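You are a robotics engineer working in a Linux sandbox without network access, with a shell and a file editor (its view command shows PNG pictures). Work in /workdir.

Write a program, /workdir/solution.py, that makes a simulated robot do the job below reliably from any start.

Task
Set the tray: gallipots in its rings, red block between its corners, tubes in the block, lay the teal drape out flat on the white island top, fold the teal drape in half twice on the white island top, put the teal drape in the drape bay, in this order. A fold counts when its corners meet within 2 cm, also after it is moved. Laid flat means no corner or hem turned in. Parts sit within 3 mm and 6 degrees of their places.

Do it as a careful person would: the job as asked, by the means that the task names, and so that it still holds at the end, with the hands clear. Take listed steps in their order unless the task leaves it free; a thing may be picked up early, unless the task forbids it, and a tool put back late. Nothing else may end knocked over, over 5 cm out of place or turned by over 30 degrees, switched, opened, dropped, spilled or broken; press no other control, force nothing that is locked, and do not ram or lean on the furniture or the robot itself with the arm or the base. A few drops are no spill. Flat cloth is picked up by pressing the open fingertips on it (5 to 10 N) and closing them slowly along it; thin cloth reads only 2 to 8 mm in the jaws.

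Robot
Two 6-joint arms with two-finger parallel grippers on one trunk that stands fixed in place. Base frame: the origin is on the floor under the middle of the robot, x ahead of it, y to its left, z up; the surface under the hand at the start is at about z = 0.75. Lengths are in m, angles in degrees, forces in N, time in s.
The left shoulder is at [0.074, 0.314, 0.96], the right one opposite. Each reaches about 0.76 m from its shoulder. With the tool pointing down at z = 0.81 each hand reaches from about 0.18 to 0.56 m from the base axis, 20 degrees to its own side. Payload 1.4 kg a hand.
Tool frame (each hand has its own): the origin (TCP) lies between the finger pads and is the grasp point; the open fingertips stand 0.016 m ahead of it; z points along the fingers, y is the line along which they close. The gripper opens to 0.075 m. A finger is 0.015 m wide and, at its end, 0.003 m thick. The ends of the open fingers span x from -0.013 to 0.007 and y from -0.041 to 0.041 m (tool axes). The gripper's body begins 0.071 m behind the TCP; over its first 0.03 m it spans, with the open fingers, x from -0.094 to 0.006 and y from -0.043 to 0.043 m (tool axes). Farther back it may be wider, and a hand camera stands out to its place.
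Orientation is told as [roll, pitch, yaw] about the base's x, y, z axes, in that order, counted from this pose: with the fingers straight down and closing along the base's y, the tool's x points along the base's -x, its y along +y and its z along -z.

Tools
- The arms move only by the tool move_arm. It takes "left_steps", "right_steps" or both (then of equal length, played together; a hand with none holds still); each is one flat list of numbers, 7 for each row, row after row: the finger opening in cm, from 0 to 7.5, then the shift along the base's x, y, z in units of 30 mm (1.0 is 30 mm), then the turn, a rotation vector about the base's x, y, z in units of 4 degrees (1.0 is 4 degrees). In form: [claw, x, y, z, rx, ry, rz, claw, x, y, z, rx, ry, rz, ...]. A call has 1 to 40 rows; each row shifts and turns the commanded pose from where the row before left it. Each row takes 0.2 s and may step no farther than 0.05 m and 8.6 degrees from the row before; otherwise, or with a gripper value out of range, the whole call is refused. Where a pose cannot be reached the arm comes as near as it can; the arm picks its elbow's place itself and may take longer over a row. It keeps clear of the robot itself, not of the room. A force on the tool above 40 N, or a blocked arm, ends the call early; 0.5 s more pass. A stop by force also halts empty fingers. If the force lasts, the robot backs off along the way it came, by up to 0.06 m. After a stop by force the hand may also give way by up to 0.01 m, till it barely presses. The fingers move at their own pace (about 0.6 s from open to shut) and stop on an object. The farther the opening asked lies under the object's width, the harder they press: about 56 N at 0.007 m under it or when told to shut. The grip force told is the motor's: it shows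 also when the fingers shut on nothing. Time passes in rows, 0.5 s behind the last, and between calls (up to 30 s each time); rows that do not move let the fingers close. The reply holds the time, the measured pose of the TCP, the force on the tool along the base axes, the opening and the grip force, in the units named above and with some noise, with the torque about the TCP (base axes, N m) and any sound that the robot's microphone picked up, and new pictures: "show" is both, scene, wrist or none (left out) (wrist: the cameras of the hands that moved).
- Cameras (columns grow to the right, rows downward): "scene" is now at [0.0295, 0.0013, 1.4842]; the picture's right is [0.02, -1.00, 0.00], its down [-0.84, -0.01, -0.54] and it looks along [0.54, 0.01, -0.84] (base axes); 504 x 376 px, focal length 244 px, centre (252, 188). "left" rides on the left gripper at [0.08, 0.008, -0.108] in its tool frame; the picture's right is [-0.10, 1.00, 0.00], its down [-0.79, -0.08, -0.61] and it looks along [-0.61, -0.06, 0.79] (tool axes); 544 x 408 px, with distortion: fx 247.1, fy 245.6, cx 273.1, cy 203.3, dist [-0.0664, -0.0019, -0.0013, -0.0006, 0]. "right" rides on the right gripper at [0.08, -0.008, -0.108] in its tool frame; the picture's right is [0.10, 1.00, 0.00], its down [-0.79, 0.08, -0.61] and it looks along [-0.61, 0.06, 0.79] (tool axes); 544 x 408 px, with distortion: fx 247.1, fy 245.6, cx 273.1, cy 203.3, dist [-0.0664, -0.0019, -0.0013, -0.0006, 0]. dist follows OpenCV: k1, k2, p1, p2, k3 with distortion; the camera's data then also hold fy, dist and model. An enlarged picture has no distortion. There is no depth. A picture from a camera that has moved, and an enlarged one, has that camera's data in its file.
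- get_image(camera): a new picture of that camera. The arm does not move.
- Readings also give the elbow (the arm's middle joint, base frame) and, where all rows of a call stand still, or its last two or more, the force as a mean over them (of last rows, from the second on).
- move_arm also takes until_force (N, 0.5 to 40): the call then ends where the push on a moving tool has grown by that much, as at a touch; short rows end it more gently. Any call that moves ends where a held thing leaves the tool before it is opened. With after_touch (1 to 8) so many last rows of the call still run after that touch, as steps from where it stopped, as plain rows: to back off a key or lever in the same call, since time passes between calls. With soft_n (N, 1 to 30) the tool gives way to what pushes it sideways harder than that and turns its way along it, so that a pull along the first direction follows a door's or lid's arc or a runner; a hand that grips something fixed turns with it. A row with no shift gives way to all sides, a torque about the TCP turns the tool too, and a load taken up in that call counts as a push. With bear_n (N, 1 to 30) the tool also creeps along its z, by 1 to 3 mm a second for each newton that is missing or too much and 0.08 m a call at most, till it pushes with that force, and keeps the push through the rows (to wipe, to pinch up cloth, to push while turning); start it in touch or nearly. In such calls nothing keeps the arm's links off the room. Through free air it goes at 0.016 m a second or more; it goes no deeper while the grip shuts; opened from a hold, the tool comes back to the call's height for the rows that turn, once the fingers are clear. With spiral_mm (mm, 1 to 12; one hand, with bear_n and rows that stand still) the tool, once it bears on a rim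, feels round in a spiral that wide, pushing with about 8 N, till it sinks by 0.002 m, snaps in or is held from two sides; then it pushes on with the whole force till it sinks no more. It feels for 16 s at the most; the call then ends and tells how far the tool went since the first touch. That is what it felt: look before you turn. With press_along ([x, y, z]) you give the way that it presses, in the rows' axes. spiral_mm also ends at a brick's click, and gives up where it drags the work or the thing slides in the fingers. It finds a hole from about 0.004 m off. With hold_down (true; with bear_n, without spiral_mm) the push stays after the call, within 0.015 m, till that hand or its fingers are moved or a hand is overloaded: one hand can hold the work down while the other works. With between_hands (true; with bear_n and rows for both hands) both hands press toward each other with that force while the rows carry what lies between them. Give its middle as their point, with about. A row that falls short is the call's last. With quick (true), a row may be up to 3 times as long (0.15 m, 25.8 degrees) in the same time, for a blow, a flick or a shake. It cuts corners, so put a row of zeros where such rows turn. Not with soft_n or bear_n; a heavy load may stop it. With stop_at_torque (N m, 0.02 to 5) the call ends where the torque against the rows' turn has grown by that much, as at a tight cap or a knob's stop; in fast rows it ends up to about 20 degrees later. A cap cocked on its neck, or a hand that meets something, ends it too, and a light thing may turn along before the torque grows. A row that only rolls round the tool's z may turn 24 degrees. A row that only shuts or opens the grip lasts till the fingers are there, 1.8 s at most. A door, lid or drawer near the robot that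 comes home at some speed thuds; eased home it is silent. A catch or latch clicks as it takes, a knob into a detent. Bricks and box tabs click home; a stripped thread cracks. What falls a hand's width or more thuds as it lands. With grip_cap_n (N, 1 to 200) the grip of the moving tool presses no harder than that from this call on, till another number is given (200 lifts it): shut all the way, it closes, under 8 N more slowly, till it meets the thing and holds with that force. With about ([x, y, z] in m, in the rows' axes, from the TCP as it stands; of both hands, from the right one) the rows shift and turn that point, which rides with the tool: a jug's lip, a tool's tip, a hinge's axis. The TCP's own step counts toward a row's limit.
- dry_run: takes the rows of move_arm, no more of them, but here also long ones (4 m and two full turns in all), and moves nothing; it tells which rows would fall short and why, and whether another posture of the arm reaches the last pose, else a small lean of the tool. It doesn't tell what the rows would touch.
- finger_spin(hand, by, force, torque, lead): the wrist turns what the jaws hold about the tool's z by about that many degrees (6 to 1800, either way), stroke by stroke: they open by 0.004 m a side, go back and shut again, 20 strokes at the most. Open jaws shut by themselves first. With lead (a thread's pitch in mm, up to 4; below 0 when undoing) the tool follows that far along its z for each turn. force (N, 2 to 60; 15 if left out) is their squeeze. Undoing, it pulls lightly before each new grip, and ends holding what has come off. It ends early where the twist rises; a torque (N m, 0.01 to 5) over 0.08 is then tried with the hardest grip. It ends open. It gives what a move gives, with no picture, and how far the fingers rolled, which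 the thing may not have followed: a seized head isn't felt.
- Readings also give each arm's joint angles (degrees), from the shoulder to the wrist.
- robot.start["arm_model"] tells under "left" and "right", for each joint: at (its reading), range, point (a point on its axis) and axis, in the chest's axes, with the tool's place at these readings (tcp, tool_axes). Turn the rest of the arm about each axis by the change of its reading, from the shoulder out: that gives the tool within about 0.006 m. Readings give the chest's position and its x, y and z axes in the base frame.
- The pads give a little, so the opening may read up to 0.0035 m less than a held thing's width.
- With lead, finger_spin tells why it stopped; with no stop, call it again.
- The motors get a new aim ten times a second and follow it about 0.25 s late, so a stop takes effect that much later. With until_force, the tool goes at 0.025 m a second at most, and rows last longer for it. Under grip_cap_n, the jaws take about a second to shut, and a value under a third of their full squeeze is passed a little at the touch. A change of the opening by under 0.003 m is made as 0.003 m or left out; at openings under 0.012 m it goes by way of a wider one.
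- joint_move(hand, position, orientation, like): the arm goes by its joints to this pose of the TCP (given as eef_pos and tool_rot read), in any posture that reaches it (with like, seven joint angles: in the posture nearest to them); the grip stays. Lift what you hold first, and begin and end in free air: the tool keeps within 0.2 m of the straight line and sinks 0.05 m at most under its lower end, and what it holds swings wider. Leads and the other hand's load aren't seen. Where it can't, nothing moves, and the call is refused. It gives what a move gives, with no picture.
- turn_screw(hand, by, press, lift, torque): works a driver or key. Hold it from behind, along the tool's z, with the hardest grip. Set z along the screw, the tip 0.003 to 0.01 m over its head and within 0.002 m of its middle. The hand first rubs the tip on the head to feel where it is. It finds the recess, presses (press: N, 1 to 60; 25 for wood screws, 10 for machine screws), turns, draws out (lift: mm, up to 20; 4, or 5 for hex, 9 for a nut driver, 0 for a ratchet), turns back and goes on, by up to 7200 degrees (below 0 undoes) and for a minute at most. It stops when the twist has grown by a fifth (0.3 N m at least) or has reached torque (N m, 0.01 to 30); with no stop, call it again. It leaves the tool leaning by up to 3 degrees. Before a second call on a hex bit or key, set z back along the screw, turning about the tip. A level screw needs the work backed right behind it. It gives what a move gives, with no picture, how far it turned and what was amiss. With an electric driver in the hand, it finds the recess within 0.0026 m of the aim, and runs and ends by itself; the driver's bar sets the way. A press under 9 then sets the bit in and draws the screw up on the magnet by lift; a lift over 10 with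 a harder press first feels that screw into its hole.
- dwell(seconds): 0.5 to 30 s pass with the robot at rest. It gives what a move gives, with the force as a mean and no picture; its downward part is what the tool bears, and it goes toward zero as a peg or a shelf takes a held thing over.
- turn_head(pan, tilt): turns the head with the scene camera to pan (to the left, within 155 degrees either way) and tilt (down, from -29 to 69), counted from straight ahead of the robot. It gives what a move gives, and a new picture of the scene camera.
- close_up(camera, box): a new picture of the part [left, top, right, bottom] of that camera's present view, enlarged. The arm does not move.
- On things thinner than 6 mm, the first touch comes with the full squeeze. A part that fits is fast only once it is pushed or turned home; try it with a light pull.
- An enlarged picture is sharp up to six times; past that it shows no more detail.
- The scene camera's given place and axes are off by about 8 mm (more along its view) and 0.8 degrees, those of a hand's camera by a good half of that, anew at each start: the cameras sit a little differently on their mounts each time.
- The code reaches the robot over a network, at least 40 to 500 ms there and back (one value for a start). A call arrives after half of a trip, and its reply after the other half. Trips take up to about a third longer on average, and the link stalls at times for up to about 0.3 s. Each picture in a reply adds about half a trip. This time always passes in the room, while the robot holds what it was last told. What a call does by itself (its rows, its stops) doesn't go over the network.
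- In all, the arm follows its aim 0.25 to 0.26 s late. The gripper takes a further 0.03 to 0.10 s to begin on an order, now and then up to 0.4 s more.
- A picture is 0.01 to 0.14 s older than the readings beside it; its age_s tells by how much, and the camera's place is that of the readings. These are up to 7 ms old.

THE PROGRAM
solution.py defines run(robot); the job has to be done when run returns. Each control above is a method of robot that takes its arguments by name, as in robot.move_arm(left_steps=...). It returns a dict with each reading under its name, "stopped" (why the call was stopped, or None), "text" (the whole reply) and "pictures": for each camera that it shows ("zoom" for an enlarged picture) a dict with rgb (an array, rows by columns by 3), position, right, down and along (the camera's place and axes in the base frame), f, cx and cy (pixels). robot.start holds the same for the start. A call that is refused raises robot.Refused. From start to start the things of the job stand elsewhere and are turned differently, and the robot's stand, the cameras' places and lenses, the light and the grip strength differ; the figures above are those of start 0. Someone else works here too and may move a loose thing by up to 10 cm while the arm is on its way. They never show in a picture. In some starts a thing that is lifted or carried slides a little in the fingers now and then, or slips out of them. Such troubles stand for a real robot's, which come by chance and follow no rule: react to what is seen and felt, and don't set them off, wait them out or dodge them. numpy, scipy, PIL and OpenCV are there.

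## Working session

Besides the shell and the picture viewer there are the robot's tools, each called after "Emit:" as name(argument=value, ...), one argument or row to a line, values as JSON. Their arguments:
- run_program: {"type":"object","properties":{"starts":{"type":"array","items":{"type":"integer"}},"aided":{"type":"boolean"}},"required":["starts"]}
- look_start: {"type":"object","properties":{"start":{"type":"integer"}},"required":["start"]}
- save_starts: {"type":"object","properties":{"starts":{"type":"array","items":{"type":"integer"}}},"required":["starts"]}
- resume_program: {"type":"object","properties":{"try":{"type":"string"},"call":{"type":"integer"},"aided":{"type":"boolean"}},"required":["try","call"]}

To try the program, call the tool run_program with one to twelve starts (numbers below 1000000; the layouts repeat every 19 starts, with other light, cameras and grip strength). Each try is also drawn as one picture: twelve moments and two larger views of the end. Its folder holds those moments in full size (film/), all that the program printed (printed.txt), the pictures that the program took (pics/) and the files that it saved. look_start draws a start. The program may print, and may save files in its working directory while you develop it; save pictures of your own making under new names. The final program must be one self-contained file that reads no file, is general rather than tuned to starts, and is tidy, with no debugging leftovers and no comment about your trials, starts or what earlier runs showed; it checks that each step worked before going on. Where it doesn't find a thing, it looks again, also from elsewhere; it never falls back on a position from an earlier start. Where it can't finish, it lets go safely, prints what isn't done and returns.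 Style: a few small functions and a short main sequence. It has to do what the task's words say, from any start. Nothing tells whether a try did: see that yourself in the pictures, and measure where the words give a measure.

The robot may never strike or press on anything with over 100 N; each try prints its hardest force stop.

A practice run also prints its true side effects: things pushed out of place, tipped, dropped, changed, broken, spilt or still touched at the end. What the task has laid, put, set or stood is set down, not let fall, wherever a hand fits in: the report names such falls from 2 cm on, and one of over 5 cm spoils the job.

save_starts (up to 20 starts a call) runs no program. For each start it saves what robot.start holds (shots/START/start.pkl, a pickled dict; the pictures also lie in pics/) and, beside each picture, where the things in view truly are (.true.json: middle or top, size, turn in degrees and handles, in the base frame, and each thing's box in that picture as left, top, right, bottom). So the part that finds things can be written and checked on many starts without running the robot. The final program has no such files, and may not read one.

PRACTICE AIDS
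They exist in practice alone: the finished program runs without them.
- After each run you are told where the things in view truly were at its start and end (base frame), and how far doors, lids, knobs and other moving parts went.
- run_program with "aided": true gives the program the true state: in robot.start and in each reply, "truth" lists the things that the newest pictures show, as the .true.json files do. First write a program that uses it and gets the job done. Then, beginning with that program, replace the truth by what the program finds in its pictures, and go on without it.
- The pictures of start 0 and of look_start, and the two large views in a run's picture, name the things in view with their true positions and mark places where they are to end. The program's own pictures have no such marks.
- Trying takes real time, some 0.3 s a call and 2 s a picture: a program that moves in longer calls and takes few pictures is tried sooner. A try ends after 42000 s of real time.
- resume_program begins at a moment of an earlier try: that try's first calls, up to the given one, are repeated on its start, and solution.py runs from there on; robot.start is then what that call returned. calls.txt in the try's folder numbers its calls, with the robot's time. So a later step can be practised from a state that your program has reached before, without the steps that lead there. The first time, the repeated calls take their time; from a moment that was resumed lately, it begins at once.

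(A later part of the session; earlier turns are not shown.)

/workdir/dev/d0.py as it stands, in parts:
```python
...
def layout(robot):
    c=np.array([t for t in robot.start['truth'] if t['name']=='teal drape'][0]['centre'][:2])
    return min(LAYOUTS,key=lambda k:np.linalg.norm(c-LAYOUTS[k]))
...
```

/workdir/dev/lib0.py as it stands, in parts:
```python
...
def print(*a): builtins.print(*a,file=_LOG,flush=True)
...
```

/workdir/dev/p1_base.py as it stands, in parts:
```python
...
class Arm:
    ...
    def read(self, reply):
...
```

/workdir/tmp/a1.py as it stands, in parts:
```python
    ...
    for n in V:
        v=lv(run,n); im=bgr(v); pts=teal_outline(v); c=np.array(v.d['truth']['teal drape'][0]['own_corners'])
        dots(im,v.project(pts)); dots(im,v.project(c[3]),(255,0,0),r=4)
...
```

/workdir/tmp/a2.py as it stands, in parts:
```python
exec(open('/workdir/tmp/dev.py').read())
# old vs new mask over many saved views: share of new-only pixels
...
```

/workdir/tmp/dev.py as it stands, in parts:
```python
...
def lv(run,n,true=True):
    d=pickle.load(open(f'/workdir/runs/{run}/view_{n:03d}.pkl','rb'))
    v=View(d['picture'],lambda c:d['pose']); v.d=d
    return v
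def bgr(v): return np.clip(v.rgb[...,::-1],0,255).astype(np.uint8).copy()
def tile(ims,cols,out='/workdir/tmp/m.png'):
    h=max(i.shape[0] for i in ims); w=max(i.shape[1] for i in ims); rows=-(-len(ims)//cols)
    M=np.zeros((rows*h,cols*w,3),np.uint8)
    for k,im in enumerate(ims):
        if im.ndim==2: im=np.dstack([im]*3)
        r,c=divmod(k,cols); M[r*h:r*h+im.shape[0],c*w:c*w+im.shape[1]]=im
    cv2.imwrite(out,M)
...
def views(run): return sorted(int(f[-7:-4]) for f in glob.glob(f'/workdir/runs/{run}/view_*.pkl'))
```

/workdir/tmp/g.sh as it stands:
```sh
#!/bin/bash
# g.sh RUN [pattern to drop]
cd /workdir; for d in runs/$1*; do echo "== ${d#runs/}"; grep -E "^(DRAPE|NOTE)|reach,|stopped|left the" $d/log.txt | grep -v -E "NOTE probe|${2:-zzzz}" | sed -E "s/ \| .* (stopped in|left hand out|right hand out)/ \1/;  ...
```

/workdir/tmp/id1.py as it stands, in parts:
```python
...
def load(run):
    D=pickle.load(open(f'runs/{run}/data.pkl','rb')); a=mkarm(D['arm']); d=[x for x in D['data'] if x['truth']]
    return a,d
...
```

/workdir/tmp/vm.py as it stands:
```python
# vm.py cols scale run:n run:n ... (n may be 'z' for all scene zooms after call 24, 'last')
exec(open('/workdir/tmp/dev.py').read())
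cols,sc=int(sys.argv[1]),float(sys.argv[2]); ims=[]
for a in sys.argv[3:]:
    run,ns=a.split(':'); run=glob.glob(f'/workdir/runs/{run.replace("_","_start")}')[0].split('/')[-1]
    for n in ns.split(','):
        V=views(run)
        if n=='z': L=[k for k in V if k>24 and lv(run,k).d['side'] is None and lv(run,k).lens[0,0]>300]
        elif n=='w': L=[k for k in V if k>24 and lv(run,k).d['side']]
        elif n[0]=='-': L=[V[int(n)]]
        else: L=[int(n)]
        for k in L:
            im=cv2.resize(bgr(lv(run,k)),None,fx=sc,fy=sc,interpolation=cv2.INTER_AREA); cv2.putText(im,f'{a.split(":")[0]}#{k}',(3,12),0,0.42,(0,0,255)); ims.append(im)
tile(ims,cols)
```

```bash
cd /workdir; tmp/g.sh 042 "NOTE (slide|\{|press)" | cut -c1-150
```

```text
== 042_start0
scoop left .0027 taken .0264 reach .0117
scoop right .0004 taken .0252 reach .0123
scoop right .002 taken .03 reach .0111
touch left .002 .0017 -.001 roll -.0
touch right .0014 -.0015 .0001 roll -.0
DRAPE 250 -80 752 269 -432 752 673 -430 751 665 -73 752 .761 1.0 
laid flat True sides .351 .403 .3525 .4154 AB DC AD BC AC BD 352 357 415 404 549 534 
DRAPE 250 -80 752 269 -432 752 673 -430 751 665 -73 752 .761 1.0 
flat flat True sides .351 .403 .3525 .4153 AB DC AD BC AC BD 352 357 415 404 549 534 
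scoop right .0023 taken .0267 reach .0131
scoop left .0016 taken .0263 reach .0115
free left .2827 -.2353 .0094 -.0049 
free right None
free left .284 -.2379 .0012 -.0026 
free right .6768 -.2519 .011 -.0176 
closer .0002 tips .2951 -.2085 .7687 .6627 -.2225 .7684 64.0 65.0 
DRAPE 280 -221 763 270 -230 751 678 -267 751 671 -216 771 .785 .5 
touch left -.0001 .0021 -.0014 roll 3.0
touch right .0029 -.0015 .0025 roll 4.0
DRAPE 279 -244 758 266 -227 751 682 -258 751 679 -242 770 .77 .52 
fold1 flat False sides .1764 .4114 .1607 .4184 AB DC AD BC AC BD 22 25 400 417 403 413 
DRAPE 279 -244 758 266 -227 751 682 -258 751 679 -242 770 .77 .52 
scoop right .002 taken .0298 reach .0149
#126 move_arm t=237.0 left hand out of reach row 7 row 7: the arm would meet the other arm; short by .012 m and 2.0 degrees 
#127 move_arm t=238.4 left hand out of reach row 1 row 1: the arm would meet the other arm; short by .037 m and 6.0 degrees 
scoop left .0027 taken .0347 reach .022
free left .58 -.092 .041 -.0057 
free right None
free left None
free right None
closer .0027 tips .5419 -.1155 .7653 .4841 -.2243 .7698 67.0 97.0 
DRAPE 483 -244 773 484 -229 774 548 -268 751 548 -255 769 .788 .26 
touch left -.0038 .0035 -.004 roll 33.0
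touch right -.0009 .0024 .0008 roll 4.0
DRAPE 562 -267 763 520 -238 763 548 -269 751 550 -266 752 .781 .27 
fold2 flat False sides .1806 .2208 .1749 .2024 AB DC AD BC AC BD 51 3 16 43 18 42 
DRAPE 562 -267 763 520 -238 763 548 -269 751 550 -266 752 .781 .27 
FAILED the drape's hem was not where it had been seen 'run' 'stow' 'scoop' 'look_at_hem' 
DRAPE 562 -267 763 520 -238 763 548 -269 751 550 -266 752 .781 .27 
== 042_start1
scoop left .0022 taken .0269 reach .0144
#37 move_arm t=86.8 stopped in row 2 right hand : the held thing left the tool
scoop right .0 taken .0264 reach .0113
scoop right .0019 taken .0298 reach .0101
touch left .0019 .0009 .0002 roll .0
touch right .001 -.0022 .0019 roll .0
DRAPE 269 -88 751 280 -418 751 670 -449 751 665 -92 753 .762 .98 
laid flat True sides .346 .3925 .3541 .3955 AB DC AD BC AC BD 330 357 396 391 539 504 
DRAPE 277 -90 751 296 -423 751 688 -452 751 685 -96 753 .761 .99 
flat flat True sides .3489 .3929 .3521 .4078 AB DC AD BC AC BD 333 356 408 393 547 508 
scoop right .0019 taken .0266 reach .0069
scoop left .0022 taken .0315 reach .0139
free left .2944 -.2377 .014 -.0126 
free right None
free left .2927 -.2383 -.0016 -.0006 
free right .6795 -.2699 .0013 -.0271 
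closer .0 tips .308 -.2049 .7683 .6693 -.2404 .7635 7.0 62.0 
DRAPE 296 -198 765 293 -216 751 688 -266 751 679 -229 760 .779 .5 
touch left -.0001 -.0003 -.0026 roll 31.0
touch right .0022 .0013 -.0017 roll 5.0
DRAPE 304 -200 787 293 -219 751 690 -263 751 687 -256 760 .787 .5 
fold1 flat False sides .1593 .3965 .1681 .4196 AB DC AD BC AC BD 42 11 388 399 392 395 
DRAPE 304 -200 787 293 -219 751 690 -263 751 687 -256 760 .787 .5 
scoop right .0026 taken .0327 reach .0106
scoop left .0032 taken .029 reach .0222
free left None
free right None
free left .5674 -.1027 .025 .0021 
free right None
closer .0028 tips .5355 -.1268 .7686 .5033 -.2446 .7686 66.0 92.0 
DRAPE 507 -237 812 460 -118 755 529 -249 751 527 -243 758 .812 .24 
touch left -.0032 .0018 -.0047 roll 38.0
touch right .0084 -.0063 -.0007 roll 4.0
touch right .0022 -.0032 -.0003 roll 4.0
DRAPE 513 -241 794 459 -119 755 525 -252 751 525 -252 755 .798 .24 
fold2 flat False sides .179 .1973 .1746 .1744 AB DC AD BC AC BD 139 4 42 148 45 148 
DRAPE 513 -241 794 459 -119 755 525 -252 751 525 -252 755 .798 .24 
FAILED the drape's hem was not where it had been seen 'run' 'stow' 'scoop' 'look_at_hem' 
DRAPE 513 -241 794 459 -119 755 525 -252 751 525 -252 755 .798 .24 
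== 042_start11
scoop left .0018 taken .0295 reach .0476
#39 move_arm t=8.0 stopped in row 2 right hand : the held thing left the tool
scoop right .001 taken .0256 reach .046
touch left -.0003 -.0002 -.0031 roll -7.0
touch right .0038 -.0035 .0018 roll -.0
DRAPE 271 -101 751 534 -150 751 658 -247 751 632 -109 753 .803 .29 
laid flat False sides .0491 .3951 .1272 .4121 AB DC AD BC AC BD 267 140 361 157 413 106 
DRAPE 283 -112 751 544 -151 751 674 -253 751 639 -109 752 .8 .3 
flat flat False sides .0509 .3933 .1216 .4168 AB DC AD BC AC BD 263 148 356 165 415 103 
FAILED the drape is out of the right arm's reach 'run' 'fold_across' 'fold' 'scoop' 'ease' 
DRAPE 283 -112 751 544 -151 751 674 -253 751 639 -109 752 .8 .3 
== 042_start14
scoop left .0083 taken .0264 reach .0439
scoop right .0022 taken .0259 reach .0478
#46 move_arm t=111.0 stopped in row 25 left hand : the held thing left the tool
FAILED the drape slipped out of the fingers 'run' 'spread' 'carry' 
DRAPE 507 -417 930 406 -544 1169 393 -549 791 353 -543 751 1.18 .18 
== 042_start2
scoop left .0026 taken .029 reach .0439
scoop right .0023 taken .0262 reach .0467
touch left .0011 .0011 .0011 roll -1.0
touch right .0016 -.0021 .001 roll -.0
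DRAPE 290 -84 754 247 -422 758 652 -435 751 620 -81 751 .776 .91 
laid flat False sides .3406 .4031 .3529 .3319 AB DC AD BC AC BD 340 355 330 405 504 505 
DRAPE 298 -47 751 260 -395 761 663 -451 751 708 -99 751 .763 .99 
flat flat True sides .3521 .4035 .3529 .4152 AB DC AD BC AC BD 350 354 413 406 544 537 
scoop right .0022 taken .029 reach .0536
clearance .028
scoop left .0026 taken .0273 reach .0421
free left .298 -.1775 -.0069 .0206 
free right .6924 -.2641 -.0012 -.0063 
free left .2973 -.18 -.0007 -.0025 
free right .6897 -.2653 -.0027 -.0012 
closer .0043 tips .3483 -.1565 .7688 .6356 -.2256 .7673 67.0 75.0 
DRAPE 331 -164 787 280 -177 755 680 -272 751 653 -199 773 .787 .48 
touch left .0008 .0013 -.0006 roll 3.0
touch right .0048 -.002 .0002 roll 4.0
DRAPE 314 -206 752 280 -177 762 677 -268 751 664 -270 761 .783 .49 
fold1 flat False sides .1616 .3994 .1765 .3976 AB DC AD BC AC BD 45 16 355 407 368 395 
DRAPE 314 -206 752 280 -177 762 677 -268 751 664 -270 761 .783 .49 
scoop right .0021 taken .0316 reach .0281
scoop left .0023 taken .0308 reach .0213
free left None
free right None
free left .5933 -.1034 .0205 -.0119 
free right None
closer .0 tips .5551 -.1178 .7671 .5175 -.197 .7707 73.0 96.0 
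DRAPE 516 -220 754 494 -232 792 533 -243 751 520 -244 754 .792 .25 
touch left -.0039 .0004 -.0037 roll 37.0
touch right -.0012 .0015 .0003 roll 5.0
DRAPE 532 -213 754 531 -244 771 537 -240 751 525 -241 752 .796 .26 
fold2 flat False sides .1858 .2144 .1795 .1692 AB DC AD BC AC BD 35 12 28 21 27 20 
DRAPE 532 -213 754 531 -244 771 537 -240 751 525 -241 752 .796 .26 
FAILED the drape's hem was not where it had been seen 'run' 'stow' 'scoop' 'look_at_hem' 
DRAPE 532 -213 754 531 -244 771 537 -240 751 525 -241 752 .796 .26 
== 042_start3
== 042_start4
scoop left .0027 taken .0263 reach .0106
scoop right .0027 taken .0289 reach .0128
touch left .0028 -.0015 -.0014 roll -.0
touch right .0025 -.0021 .0006 roll -.0
DRAPE 275 -85 756 285 -429 751 690 -425 751 676 -69 751 .76 .98 
laid flat True sides .34 .4028 .3531 .3985 AB DC AD BC AC BD 344 356 401 405 536 531 
DRAPE 275 -85 756 285 -429 751 690 -425 751 676 -69 751 .76 .98 
flat flat True sides .34 .4027 .3531 .3985 AB DC AD BC AC BD 344 356 401 405 536 531 
scoop right .0021 taken .0243 reach .0131
scoop left .0019 taken .027 reach .0108
free left .278 -.2203 -.0224 .0141 
free right None
free left .2782 -.221 .0003 -.0007 
free right .6821 -.2387 .0017 -.0132 
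closer .0122 tips .2997 -.1899 .7699 .6546 -.2118 .7676 69.0 68.0 
DRAPE 285 -191 771 270 -222 751 682 -254 751 664 -213 769 .785 .53 
touch left .0002 -.0002 -.0001 roll 24.0
touch right .0033 -.0006 .0027 roll 4.0
DRAPE 275 -224 756 274 -232 751 685 -241 751 670 -227 769 .769 .52 
fold1 flat False sides .1754 .4081 .1723 .4205 AB DC AD BC AC BD 9 27 395 411 410 396 
DRAPE 275 -224 756 274 -232 751 685 -241 751 670 -227 769 .769 .52 
scoop right .0034 taken .0285 reach .0161
scoop left .0025 taken .0304 reach .0207
free left .5452 -.0663 .0152 -.0015 
free right None
free left .545 -.0583 -.0002 .0079 
free right .5211 -.2376 -.0027 -.0006 
closer .0043 tips .5108 -.084 .7682 .4897 -.2165 .7677 65.0 96.0 
DRAPE 490 -219 774 484 -220 762 528 -241 751 515 -229 765 .791 .27 
touch left -.0012 -.0002 -.0009 roll 35.0
touch right .0013 -.0025 -.0014 roll 5.0
DRAPE 541 -228 764 531 -229 767 527 -240 751 515 -233 758 .78 .28 
fold2 flat False sides .1954 .2193 .1676 .1911 AB DC AD BC AC BD 10 15 27 19 22 18 
DRAPE 541 -228 764 531 -229 767 527 -240 751 515 -233 758 .78 .28 
scoop left .0034 taken .0324 reach .0936
DRAPE 538 -229 762 523 -229 769 521 -239 751 509 -232 758 .794 .25 
DRAPE 632 -89 758 614 -108 756 619 -122 751 607 -109 753 .909 .15 
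DRAPE 633 36 763 605 31 768 606 10 755 601 35 762 .801 .24 
touch left -.0001 .0081 -.0007 roll -1.0
DRAPE 632 35 763 605 30 767 606 10 755 601 34 760 .798 .26 
bay flat False sides .1907 .1908 .1601 .2086 AB DC AD BC AC BD 27 25 31 23 36 9 
== 042_start9
scoop left .0025 taken .0282 reach .0148
scoop right .0025 taken .0265 reach .0135
touch left .0017 .0001 .0017 roll -1.0
touch right .0018 -.002 .0012 roll -.0
DRAPE 260 -92 751 285 -434 751 692 -424 751 671 -68 751 .765 1.0 
laid flat True sides .3573 .3991 .3571 .4121 AB DC AD BC AC BD 342 356 411 407 544 531 
DRAPE 260 -92 751 285 -434 751 692 -424 751 671 -68 751 .765 1.0 
flat flat True sides .3573 .3991 .3571 .4121 AB DC AD BC AC BD 342 356 411 407 544 531 
scoop right .0023 taken .026 reach .0081
scoop left .0019 taken .028 reach .0137
free left .2781 -.2654 -.0097 -.0047 
free right None
free left .2797 -.2703 .0016 -.0048 
free right .6857 -.2713 .003 -.0178 
closer .0056 tips .298 -.2383 .7686 .6718 -.2424 .7671 71.0 64.0 
DRAPE 276 -239 765 270 -267 751 684 -265 751 678 -235 770 .785 .5 
touch left -.0016 .0015 -.0047 roll 36.0
touch right .003 -.0013 -.0005 roll 4.0
DRAPE 281 -267 768 279 -266 751 685 -254 751 681 -247 770 .77 .5 
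fold1 flat False sides .1628 .4113 .1724 .4155 AB DC AD BC AC BD 17 20 400 406 404 402 
DRAPE 281 -267 768 279 -266 751 685 -254 751 681 -247 770 .77 .5 
scoop right .0025 taken .0294 reach .0131
clearance .026
clearance .019
#117 move_arm t=217.5 left hand out of reach row 3 row 3: the arm would meet the other arm; short by .003 m and .0 degrees 
clearance .024
#119 move_arm t=22.4 left hand out of reach row 7 row 7: the arm would meet the other arm; short by .013 m and 2.0 degrees 
clearance .02
#121 move_arm t=222.4 left hand out of reach row 3 row 3: the arm would meet the other arm; short by .004 m and .0 degrees 
clearance .024
#123 move_arm t=225.1 left hand out of reach row 5 row 5: the arm would meet the other arm; short by .011 m and 1.0 degrees 
clearance .026
#124 move_arm t=226.4 left hand out of reach row 1 row 1: the arm would meet the other arm; short by .023 m and 3.0 degrees 
clearance .027
clearance .028
scoop left .0019 taken .0306 reach .0167
free left None
free right None
free left None
free right None
closer .0 tips .4912 -.1379 .7705 .4949 -.2518 .7646 64.0 88.0 
DRAPE 492 -242 784 493 -249 767 539 -249 751 537 -250 764 .789 .27 
touch left .0039 -.0007 -.0021 roll 34.0
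touch right .0038 -.0036 -.0004 roll 3.0
DRAPE 542 -265 753 491 -244 769 536 -253 751 536 -254 759 .787 .28 
fold2 flat False sides .18 .2096 .188 .201 AB DC AD BC AC BD 57 8 13 49 13 47 
DRAPE 542 -265 753 491 -244 769 536 -253 751 536 -254 759 .787 .28 
FAILED the drape's hem was not where it had been seen 'run' 'stow' 'scoop' 'look_at_hem' 
DRAPE 542 -265 753 491 -244 769 536 -253 751 536 -254 759 .787 .28 
```

```bash
cd /workdir; python3 tmp/vm.py 4 0.8 042_4:z 042_0:z; echo done
```

```text
done
```

View /workdir/tmp/m.png

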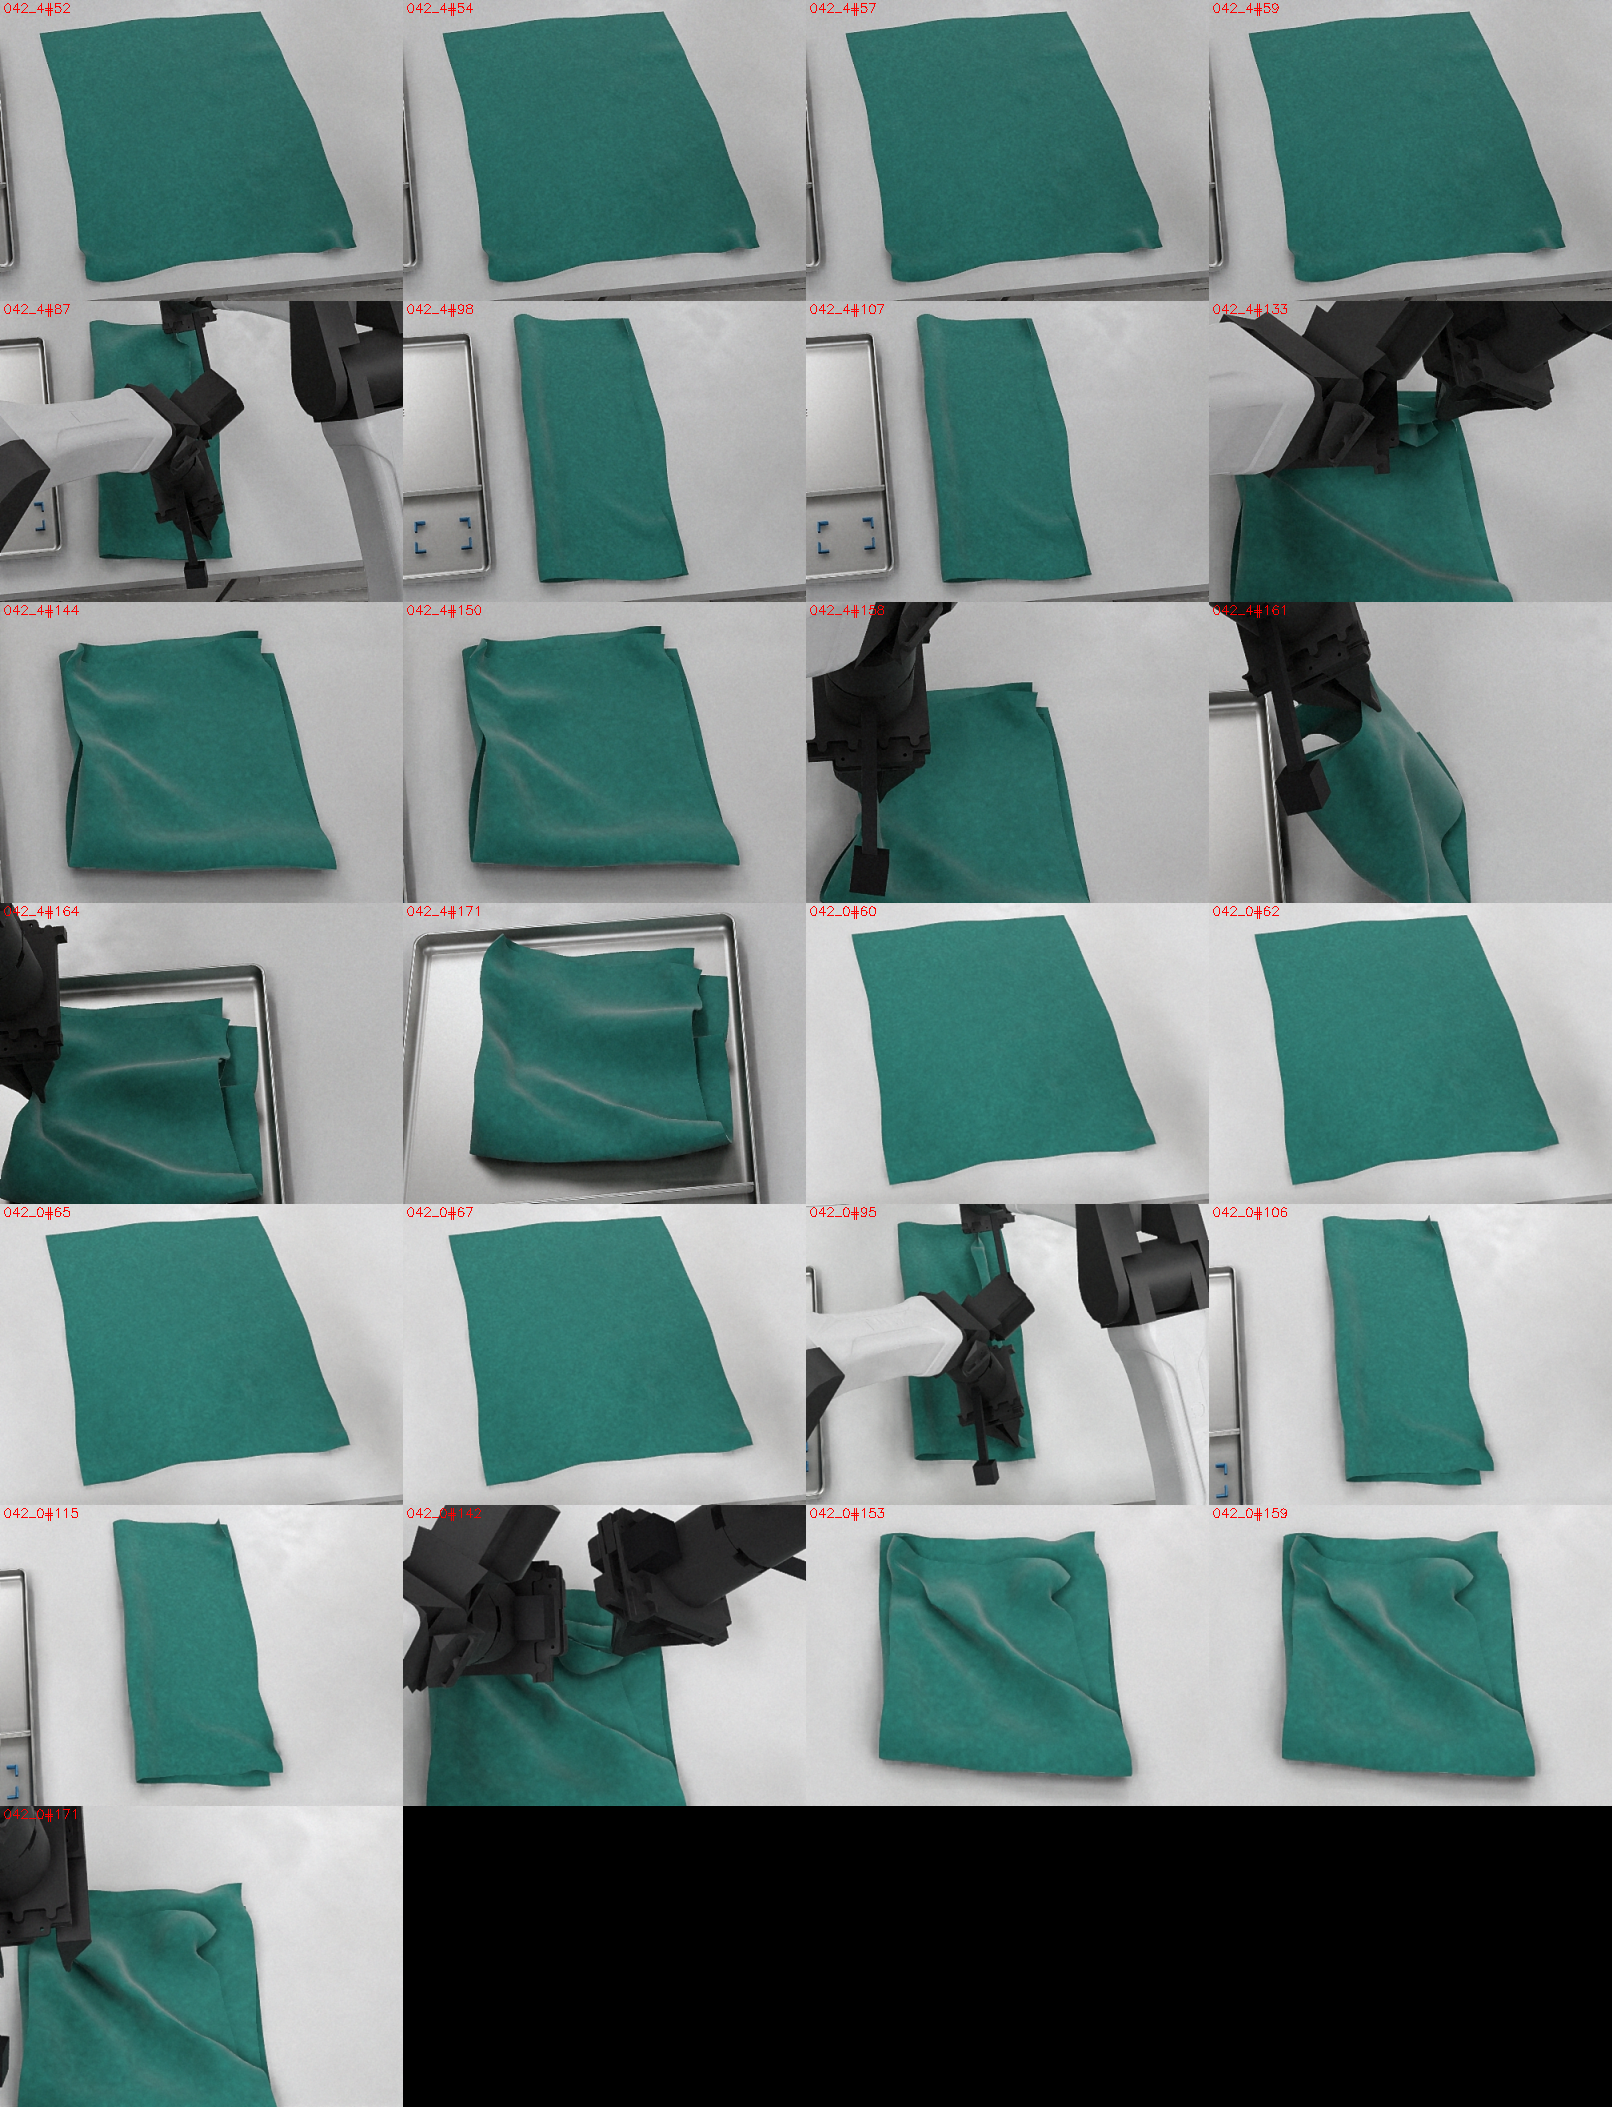

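```bash
cd /workdir; cat tmp/dev.py; python3 - <<'E'
exec(open('/workdir/tmp/dev.py').read())
ims=[]
for k in (4,0,9,1,2):
    run=f'042_start{k}'
    for n in views(run):
        v=lv(run,n)
        if v.d['side'] and v.lens[0,0]>300:
            im=bgr(v); c=np.array(v.d['truth']['teal drape'][0]['own_corners'])[:,:3]
            cv2.putText(im,f'{k}#{n}',(3,12),0,0.42,(0,0,255)); ims.append(cv2.resize(im,None,fx=.9,fy=.9,interpolation=cv2.INTER_AREA))
tile(ims[:9],3)
E
```

```text
import sys,glob,pickle,numpy as np,cv2
np.set_printoptions(precision=4,suppress=True,linewidth=200)
src=''.join(open(f).read() for f in sorted(glob.glob('/workdir/dev/p[0-9]_*.py')))
exec(compile(src,'sol','exec'),globals())
def lv(run,n,true=True):
    d=pickle.load(open(f'/workdir/runs/{run}/view_{n:03d}.pkl','rb'))
    v=View(d['picture'],lambda c:d['pose']); v.d=d
    return v
def bgr(v): return np.clip(v.rgb[...,::-1],0,255).astype(np.uint8).copy()
def tile(ims,cols,out='/workdir/tmp/m.png'):
    h=max(i.shape[0] for i in ims); w=max(i.shape[1] for i in ims); rows=-(-len(ims)//cols)
    M=np.zeros((rows*h,cols*w,3),np.uint8)
    for k,im in enumerate(ims):
        if im.ndim==2: im=np.dstack([im]*3)
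        r,c=divmod(k,cols); M[r*h:r*h+im.shape[0],c*w:c*w+im.shape[1]]=im
    cv2.imwrite(out,M)
def dots(im,px,col=(0,0,255),sc=1,r=0):
    for p in np.reshape(px,(-1,2)):
        q=(p+0.5)*sc-0.5
        if r: cv2.circle(im,(int(round(q[0])),int(round(q[1]))),r,col,1)
        elif 0<=round(q[1])<im.shape[0] and 0<=round(q[0])<im.shape[1]: im[int(round(q[1])),int(round(q[0]))]=col
    return im

def mkarm(d):
    d=dict(obstacles=np.zeros((0,4)))|d
    a=Arm.__new__(Arm); a.__dict__.update(d); return a
def arm_of(v): return mkarm(v.d['state'][0 if v.d['side']=='left' else 1])
def views(run): return sorted(int(f[-7:-4]) for f in glob.glob(f'/workdir/runs/{run}/view_*.pkl'))
```

View /workdir/tmp/m.png

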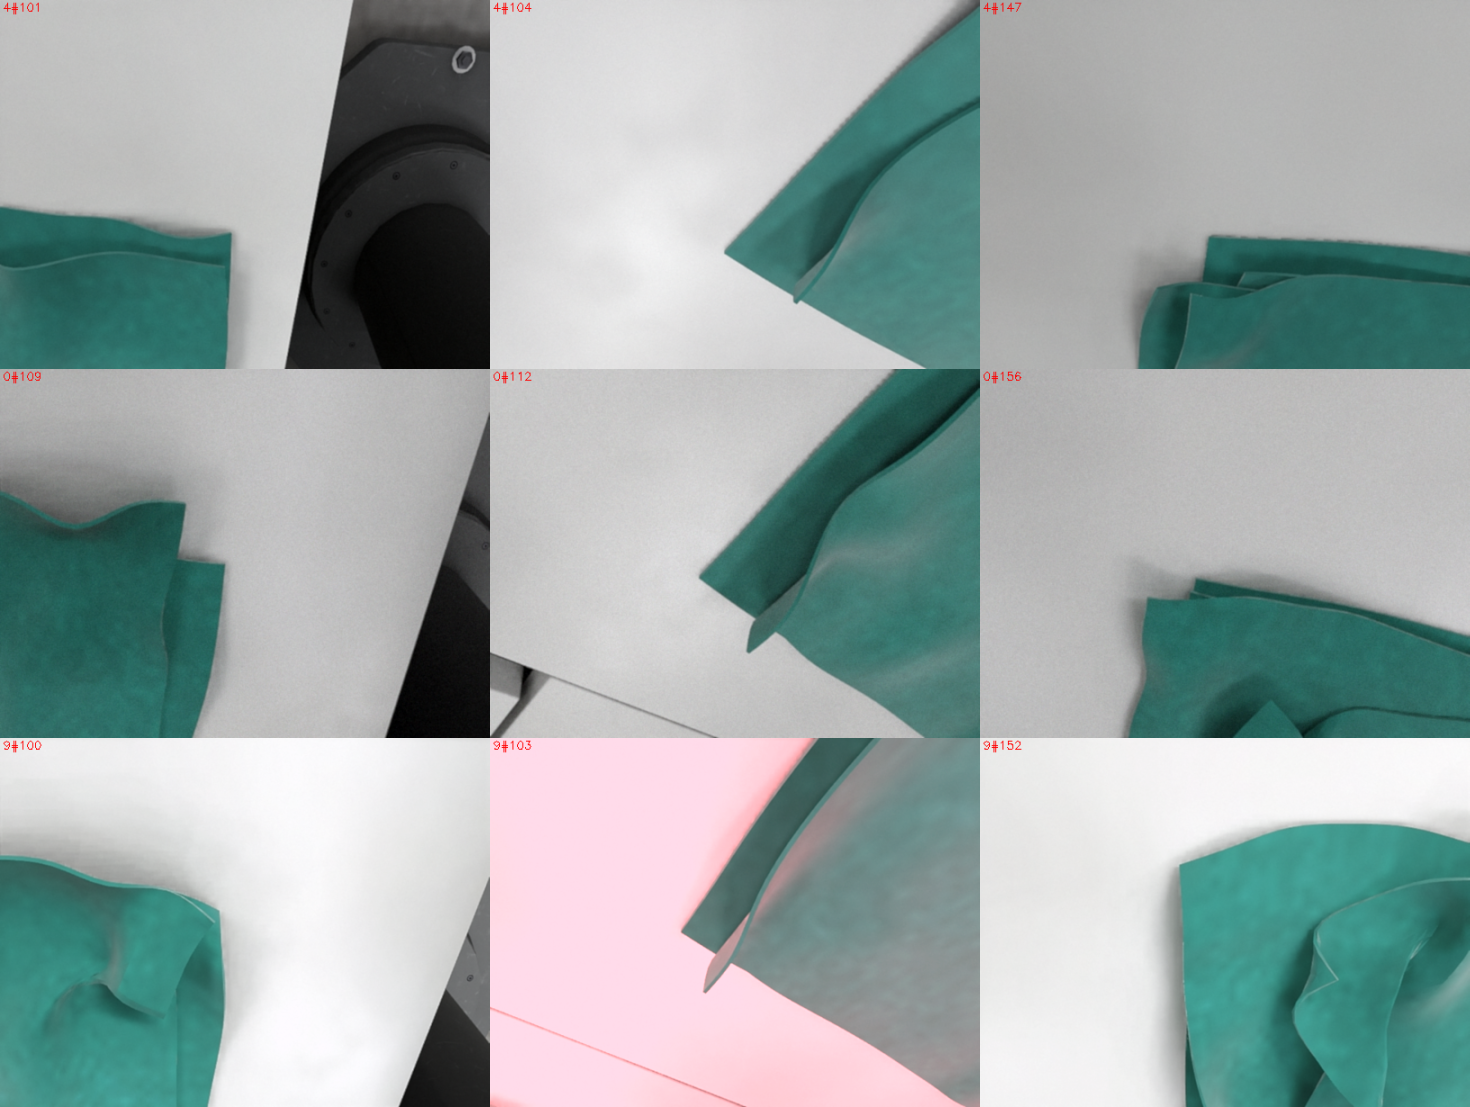

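```bash
cd /workdir
python3 - <<'E'
exec(open('/workdir/tmp/dev.py').read())
for k in range(19):
    s=pickle.load(open(f'/workdir/shots/{k}/start.pkl','rb'))
    out=[]
    for cam in ('scene','left','right'):
        rgb=s['pictures'][cam]['rgb']
        some = rgb[::4, ::4].reshape(-1, 3).astype(np.float32)
        some = some[(some.max(1) < 250) & (some.min(1) > 0.55 * some.max(1)) & (some.min(1) > 50)]
        cast = np.median(some / some.mean(1, keepdims=True), axis=0)
        b=some[some[:,0]>np.percentile(some[:,0],60)]
        c2=np.median(b / b.mean(1, keepdims=True), axis=0)
        out.append(f'{cast.round(2)} {c2.round(2)} {len(some):5d}')
    print(k,*out)
E
```

```text
0 [0.99 1.   1.01] [0.99 1.   1.01]  9607 [1.03 1.01 0.96] [1.02 1.01 0.98] 10224 [1.02 1.01 0.97] [1.01 1.01 0.98]  9522
1 [1.01 1.   0.99] [1. 1. 1.]  9223 [1.1  0.99 0.92] [1.08 0.99 0.93] 10135 [1.04 1.   0.97] [1.03 1.   0.97]  9665
2 [1.   1.01 0.99] [1.   1.01 0.99]  8020 [1.05 1.01 0.94] [1.04 1.01 0.95] 10423 [1.01 0.99 1.  ] [1.01 0.99 1.  ]  9396
3 [1.03 1.01 0.96] [1.02 1.   0.97]  8420 [1.06 1.02 0.92] [1.04 1.01 0.94]  8965 [1.04 1.01 0.95] [1.03 1.01 0.97]  9010
4 [1.05 1.   0.95] [1.04 1.   0.96]  8973 [1.05 0.99 0.96] [1.04 0.99 0.97] 10713 [1. 1. 1.] [0.99 1.   1.01]  9676
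5 [0.87 1.02 1.12] [0.87 1.02 1.12]  7731 [0.99 1.   1.01] [0.99 1.   1.01]  9622 [0.97 1.01 1.03] [0.97 1.   1.02]  9794
6 [1.05 1.   0.95] [1.04 1.   0.96]  8173 [1.04 1.01 0.95] [1.02 1.01 0.97]  9314 [1.01 1.02 0.97] [1.01 1.01 0.98]  8842
7 [0.99 1.01 1.  ] [0.99 1.01 1.01]  7879 [1.04 1.   0.97] [1.02 1.   0.98]  9347 [1. 1. 1.] [1. 1. 1.]  9181
8 [0.99 1.02 1.  ] [0.99 1.01 1.  ]  8663 [1.02 1.02 0.96] [1.01 1.01 0.98]  9534 [0.99 1.01 1.01] [0.99 1.   1.01]  9523
9 [1.05 1.   0.95] [1.04 1.   0.96]  9794 [1.03 1.01 0.95] [1.02 1.01 0.97] 10561 [1.   1.01 0.99] [1.   1.01 0.99]  9680
10 [1.03 1.01 0.96] [1.02 1.01 0.97]  8989 [1.02 1.02 0.96] [1.01 1.01 0.98] 10420 [0.99 1.01 1.  ] [0.99 1.01 1.01]  9705
11 [1.03 1.   0.97] [1.01 1.   0.98]  9081 [1.07 1.   0.93] [1.06 1.   0.94] 10075 [1.01 1.01 0.99] [1.   1.01 0.99]  9353
12 [0.94 1.   1.06] [0.95 1.   1.05]  9002 [0.98 0.99 1.02] [0.99 0.99 1.02]  9584 [0.97 1.   1.04] [0.97 0.99 1.03]  9005
13 [0.98 1.02 1.01] [0.98 1.01 1.01]  8949 [0.99 1.01 1.  ] [0.99 1.01 1.  ] 10185 [0.98 1.01 1.01] [0.98 1.01 1.01]  9641
14 [1.02 1.01 0.98] [1.01 1.01 0.98]  9739 [1.   1.01 0.99] [0.99 1.01 1.  ] 11032 [0.98 1.02 1.  ] [0.98 1.02 1.  ]  9146
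15 [0.98 1.   1.02] [0.98 1.   1.01]  9571 [0.95 1.01 1.04] [0.95 1.01 1.04] 11075 [0.97 1.01 1.02] [0.97 1.01 1.02]  9787
16 [1.05 1.01 0.95] [1.04 1.   0.96]  8476 [1.06 1.01 0.93] [1.03 1.01 0.96]  9979 [1.01 1.01 0.99] [1.   1.01 0.99]  9705
17 [1.03 1.   0.96] [1.03 1.   0.97]  8610 [1.1  0.99 0.91] [1.08 0.99 0.93]  9493 [0.99 1.01 1.  ] [0.99 1.01 1.01]  9121
18 [1.   0.99 1.01] [1.   0.99 1.01] 10133 [1.   0.99 1.01] [0.99 0.99 1.01] 11491 [1.03 0.99 0.98] [1.02 0.99 0.98]  9884
```

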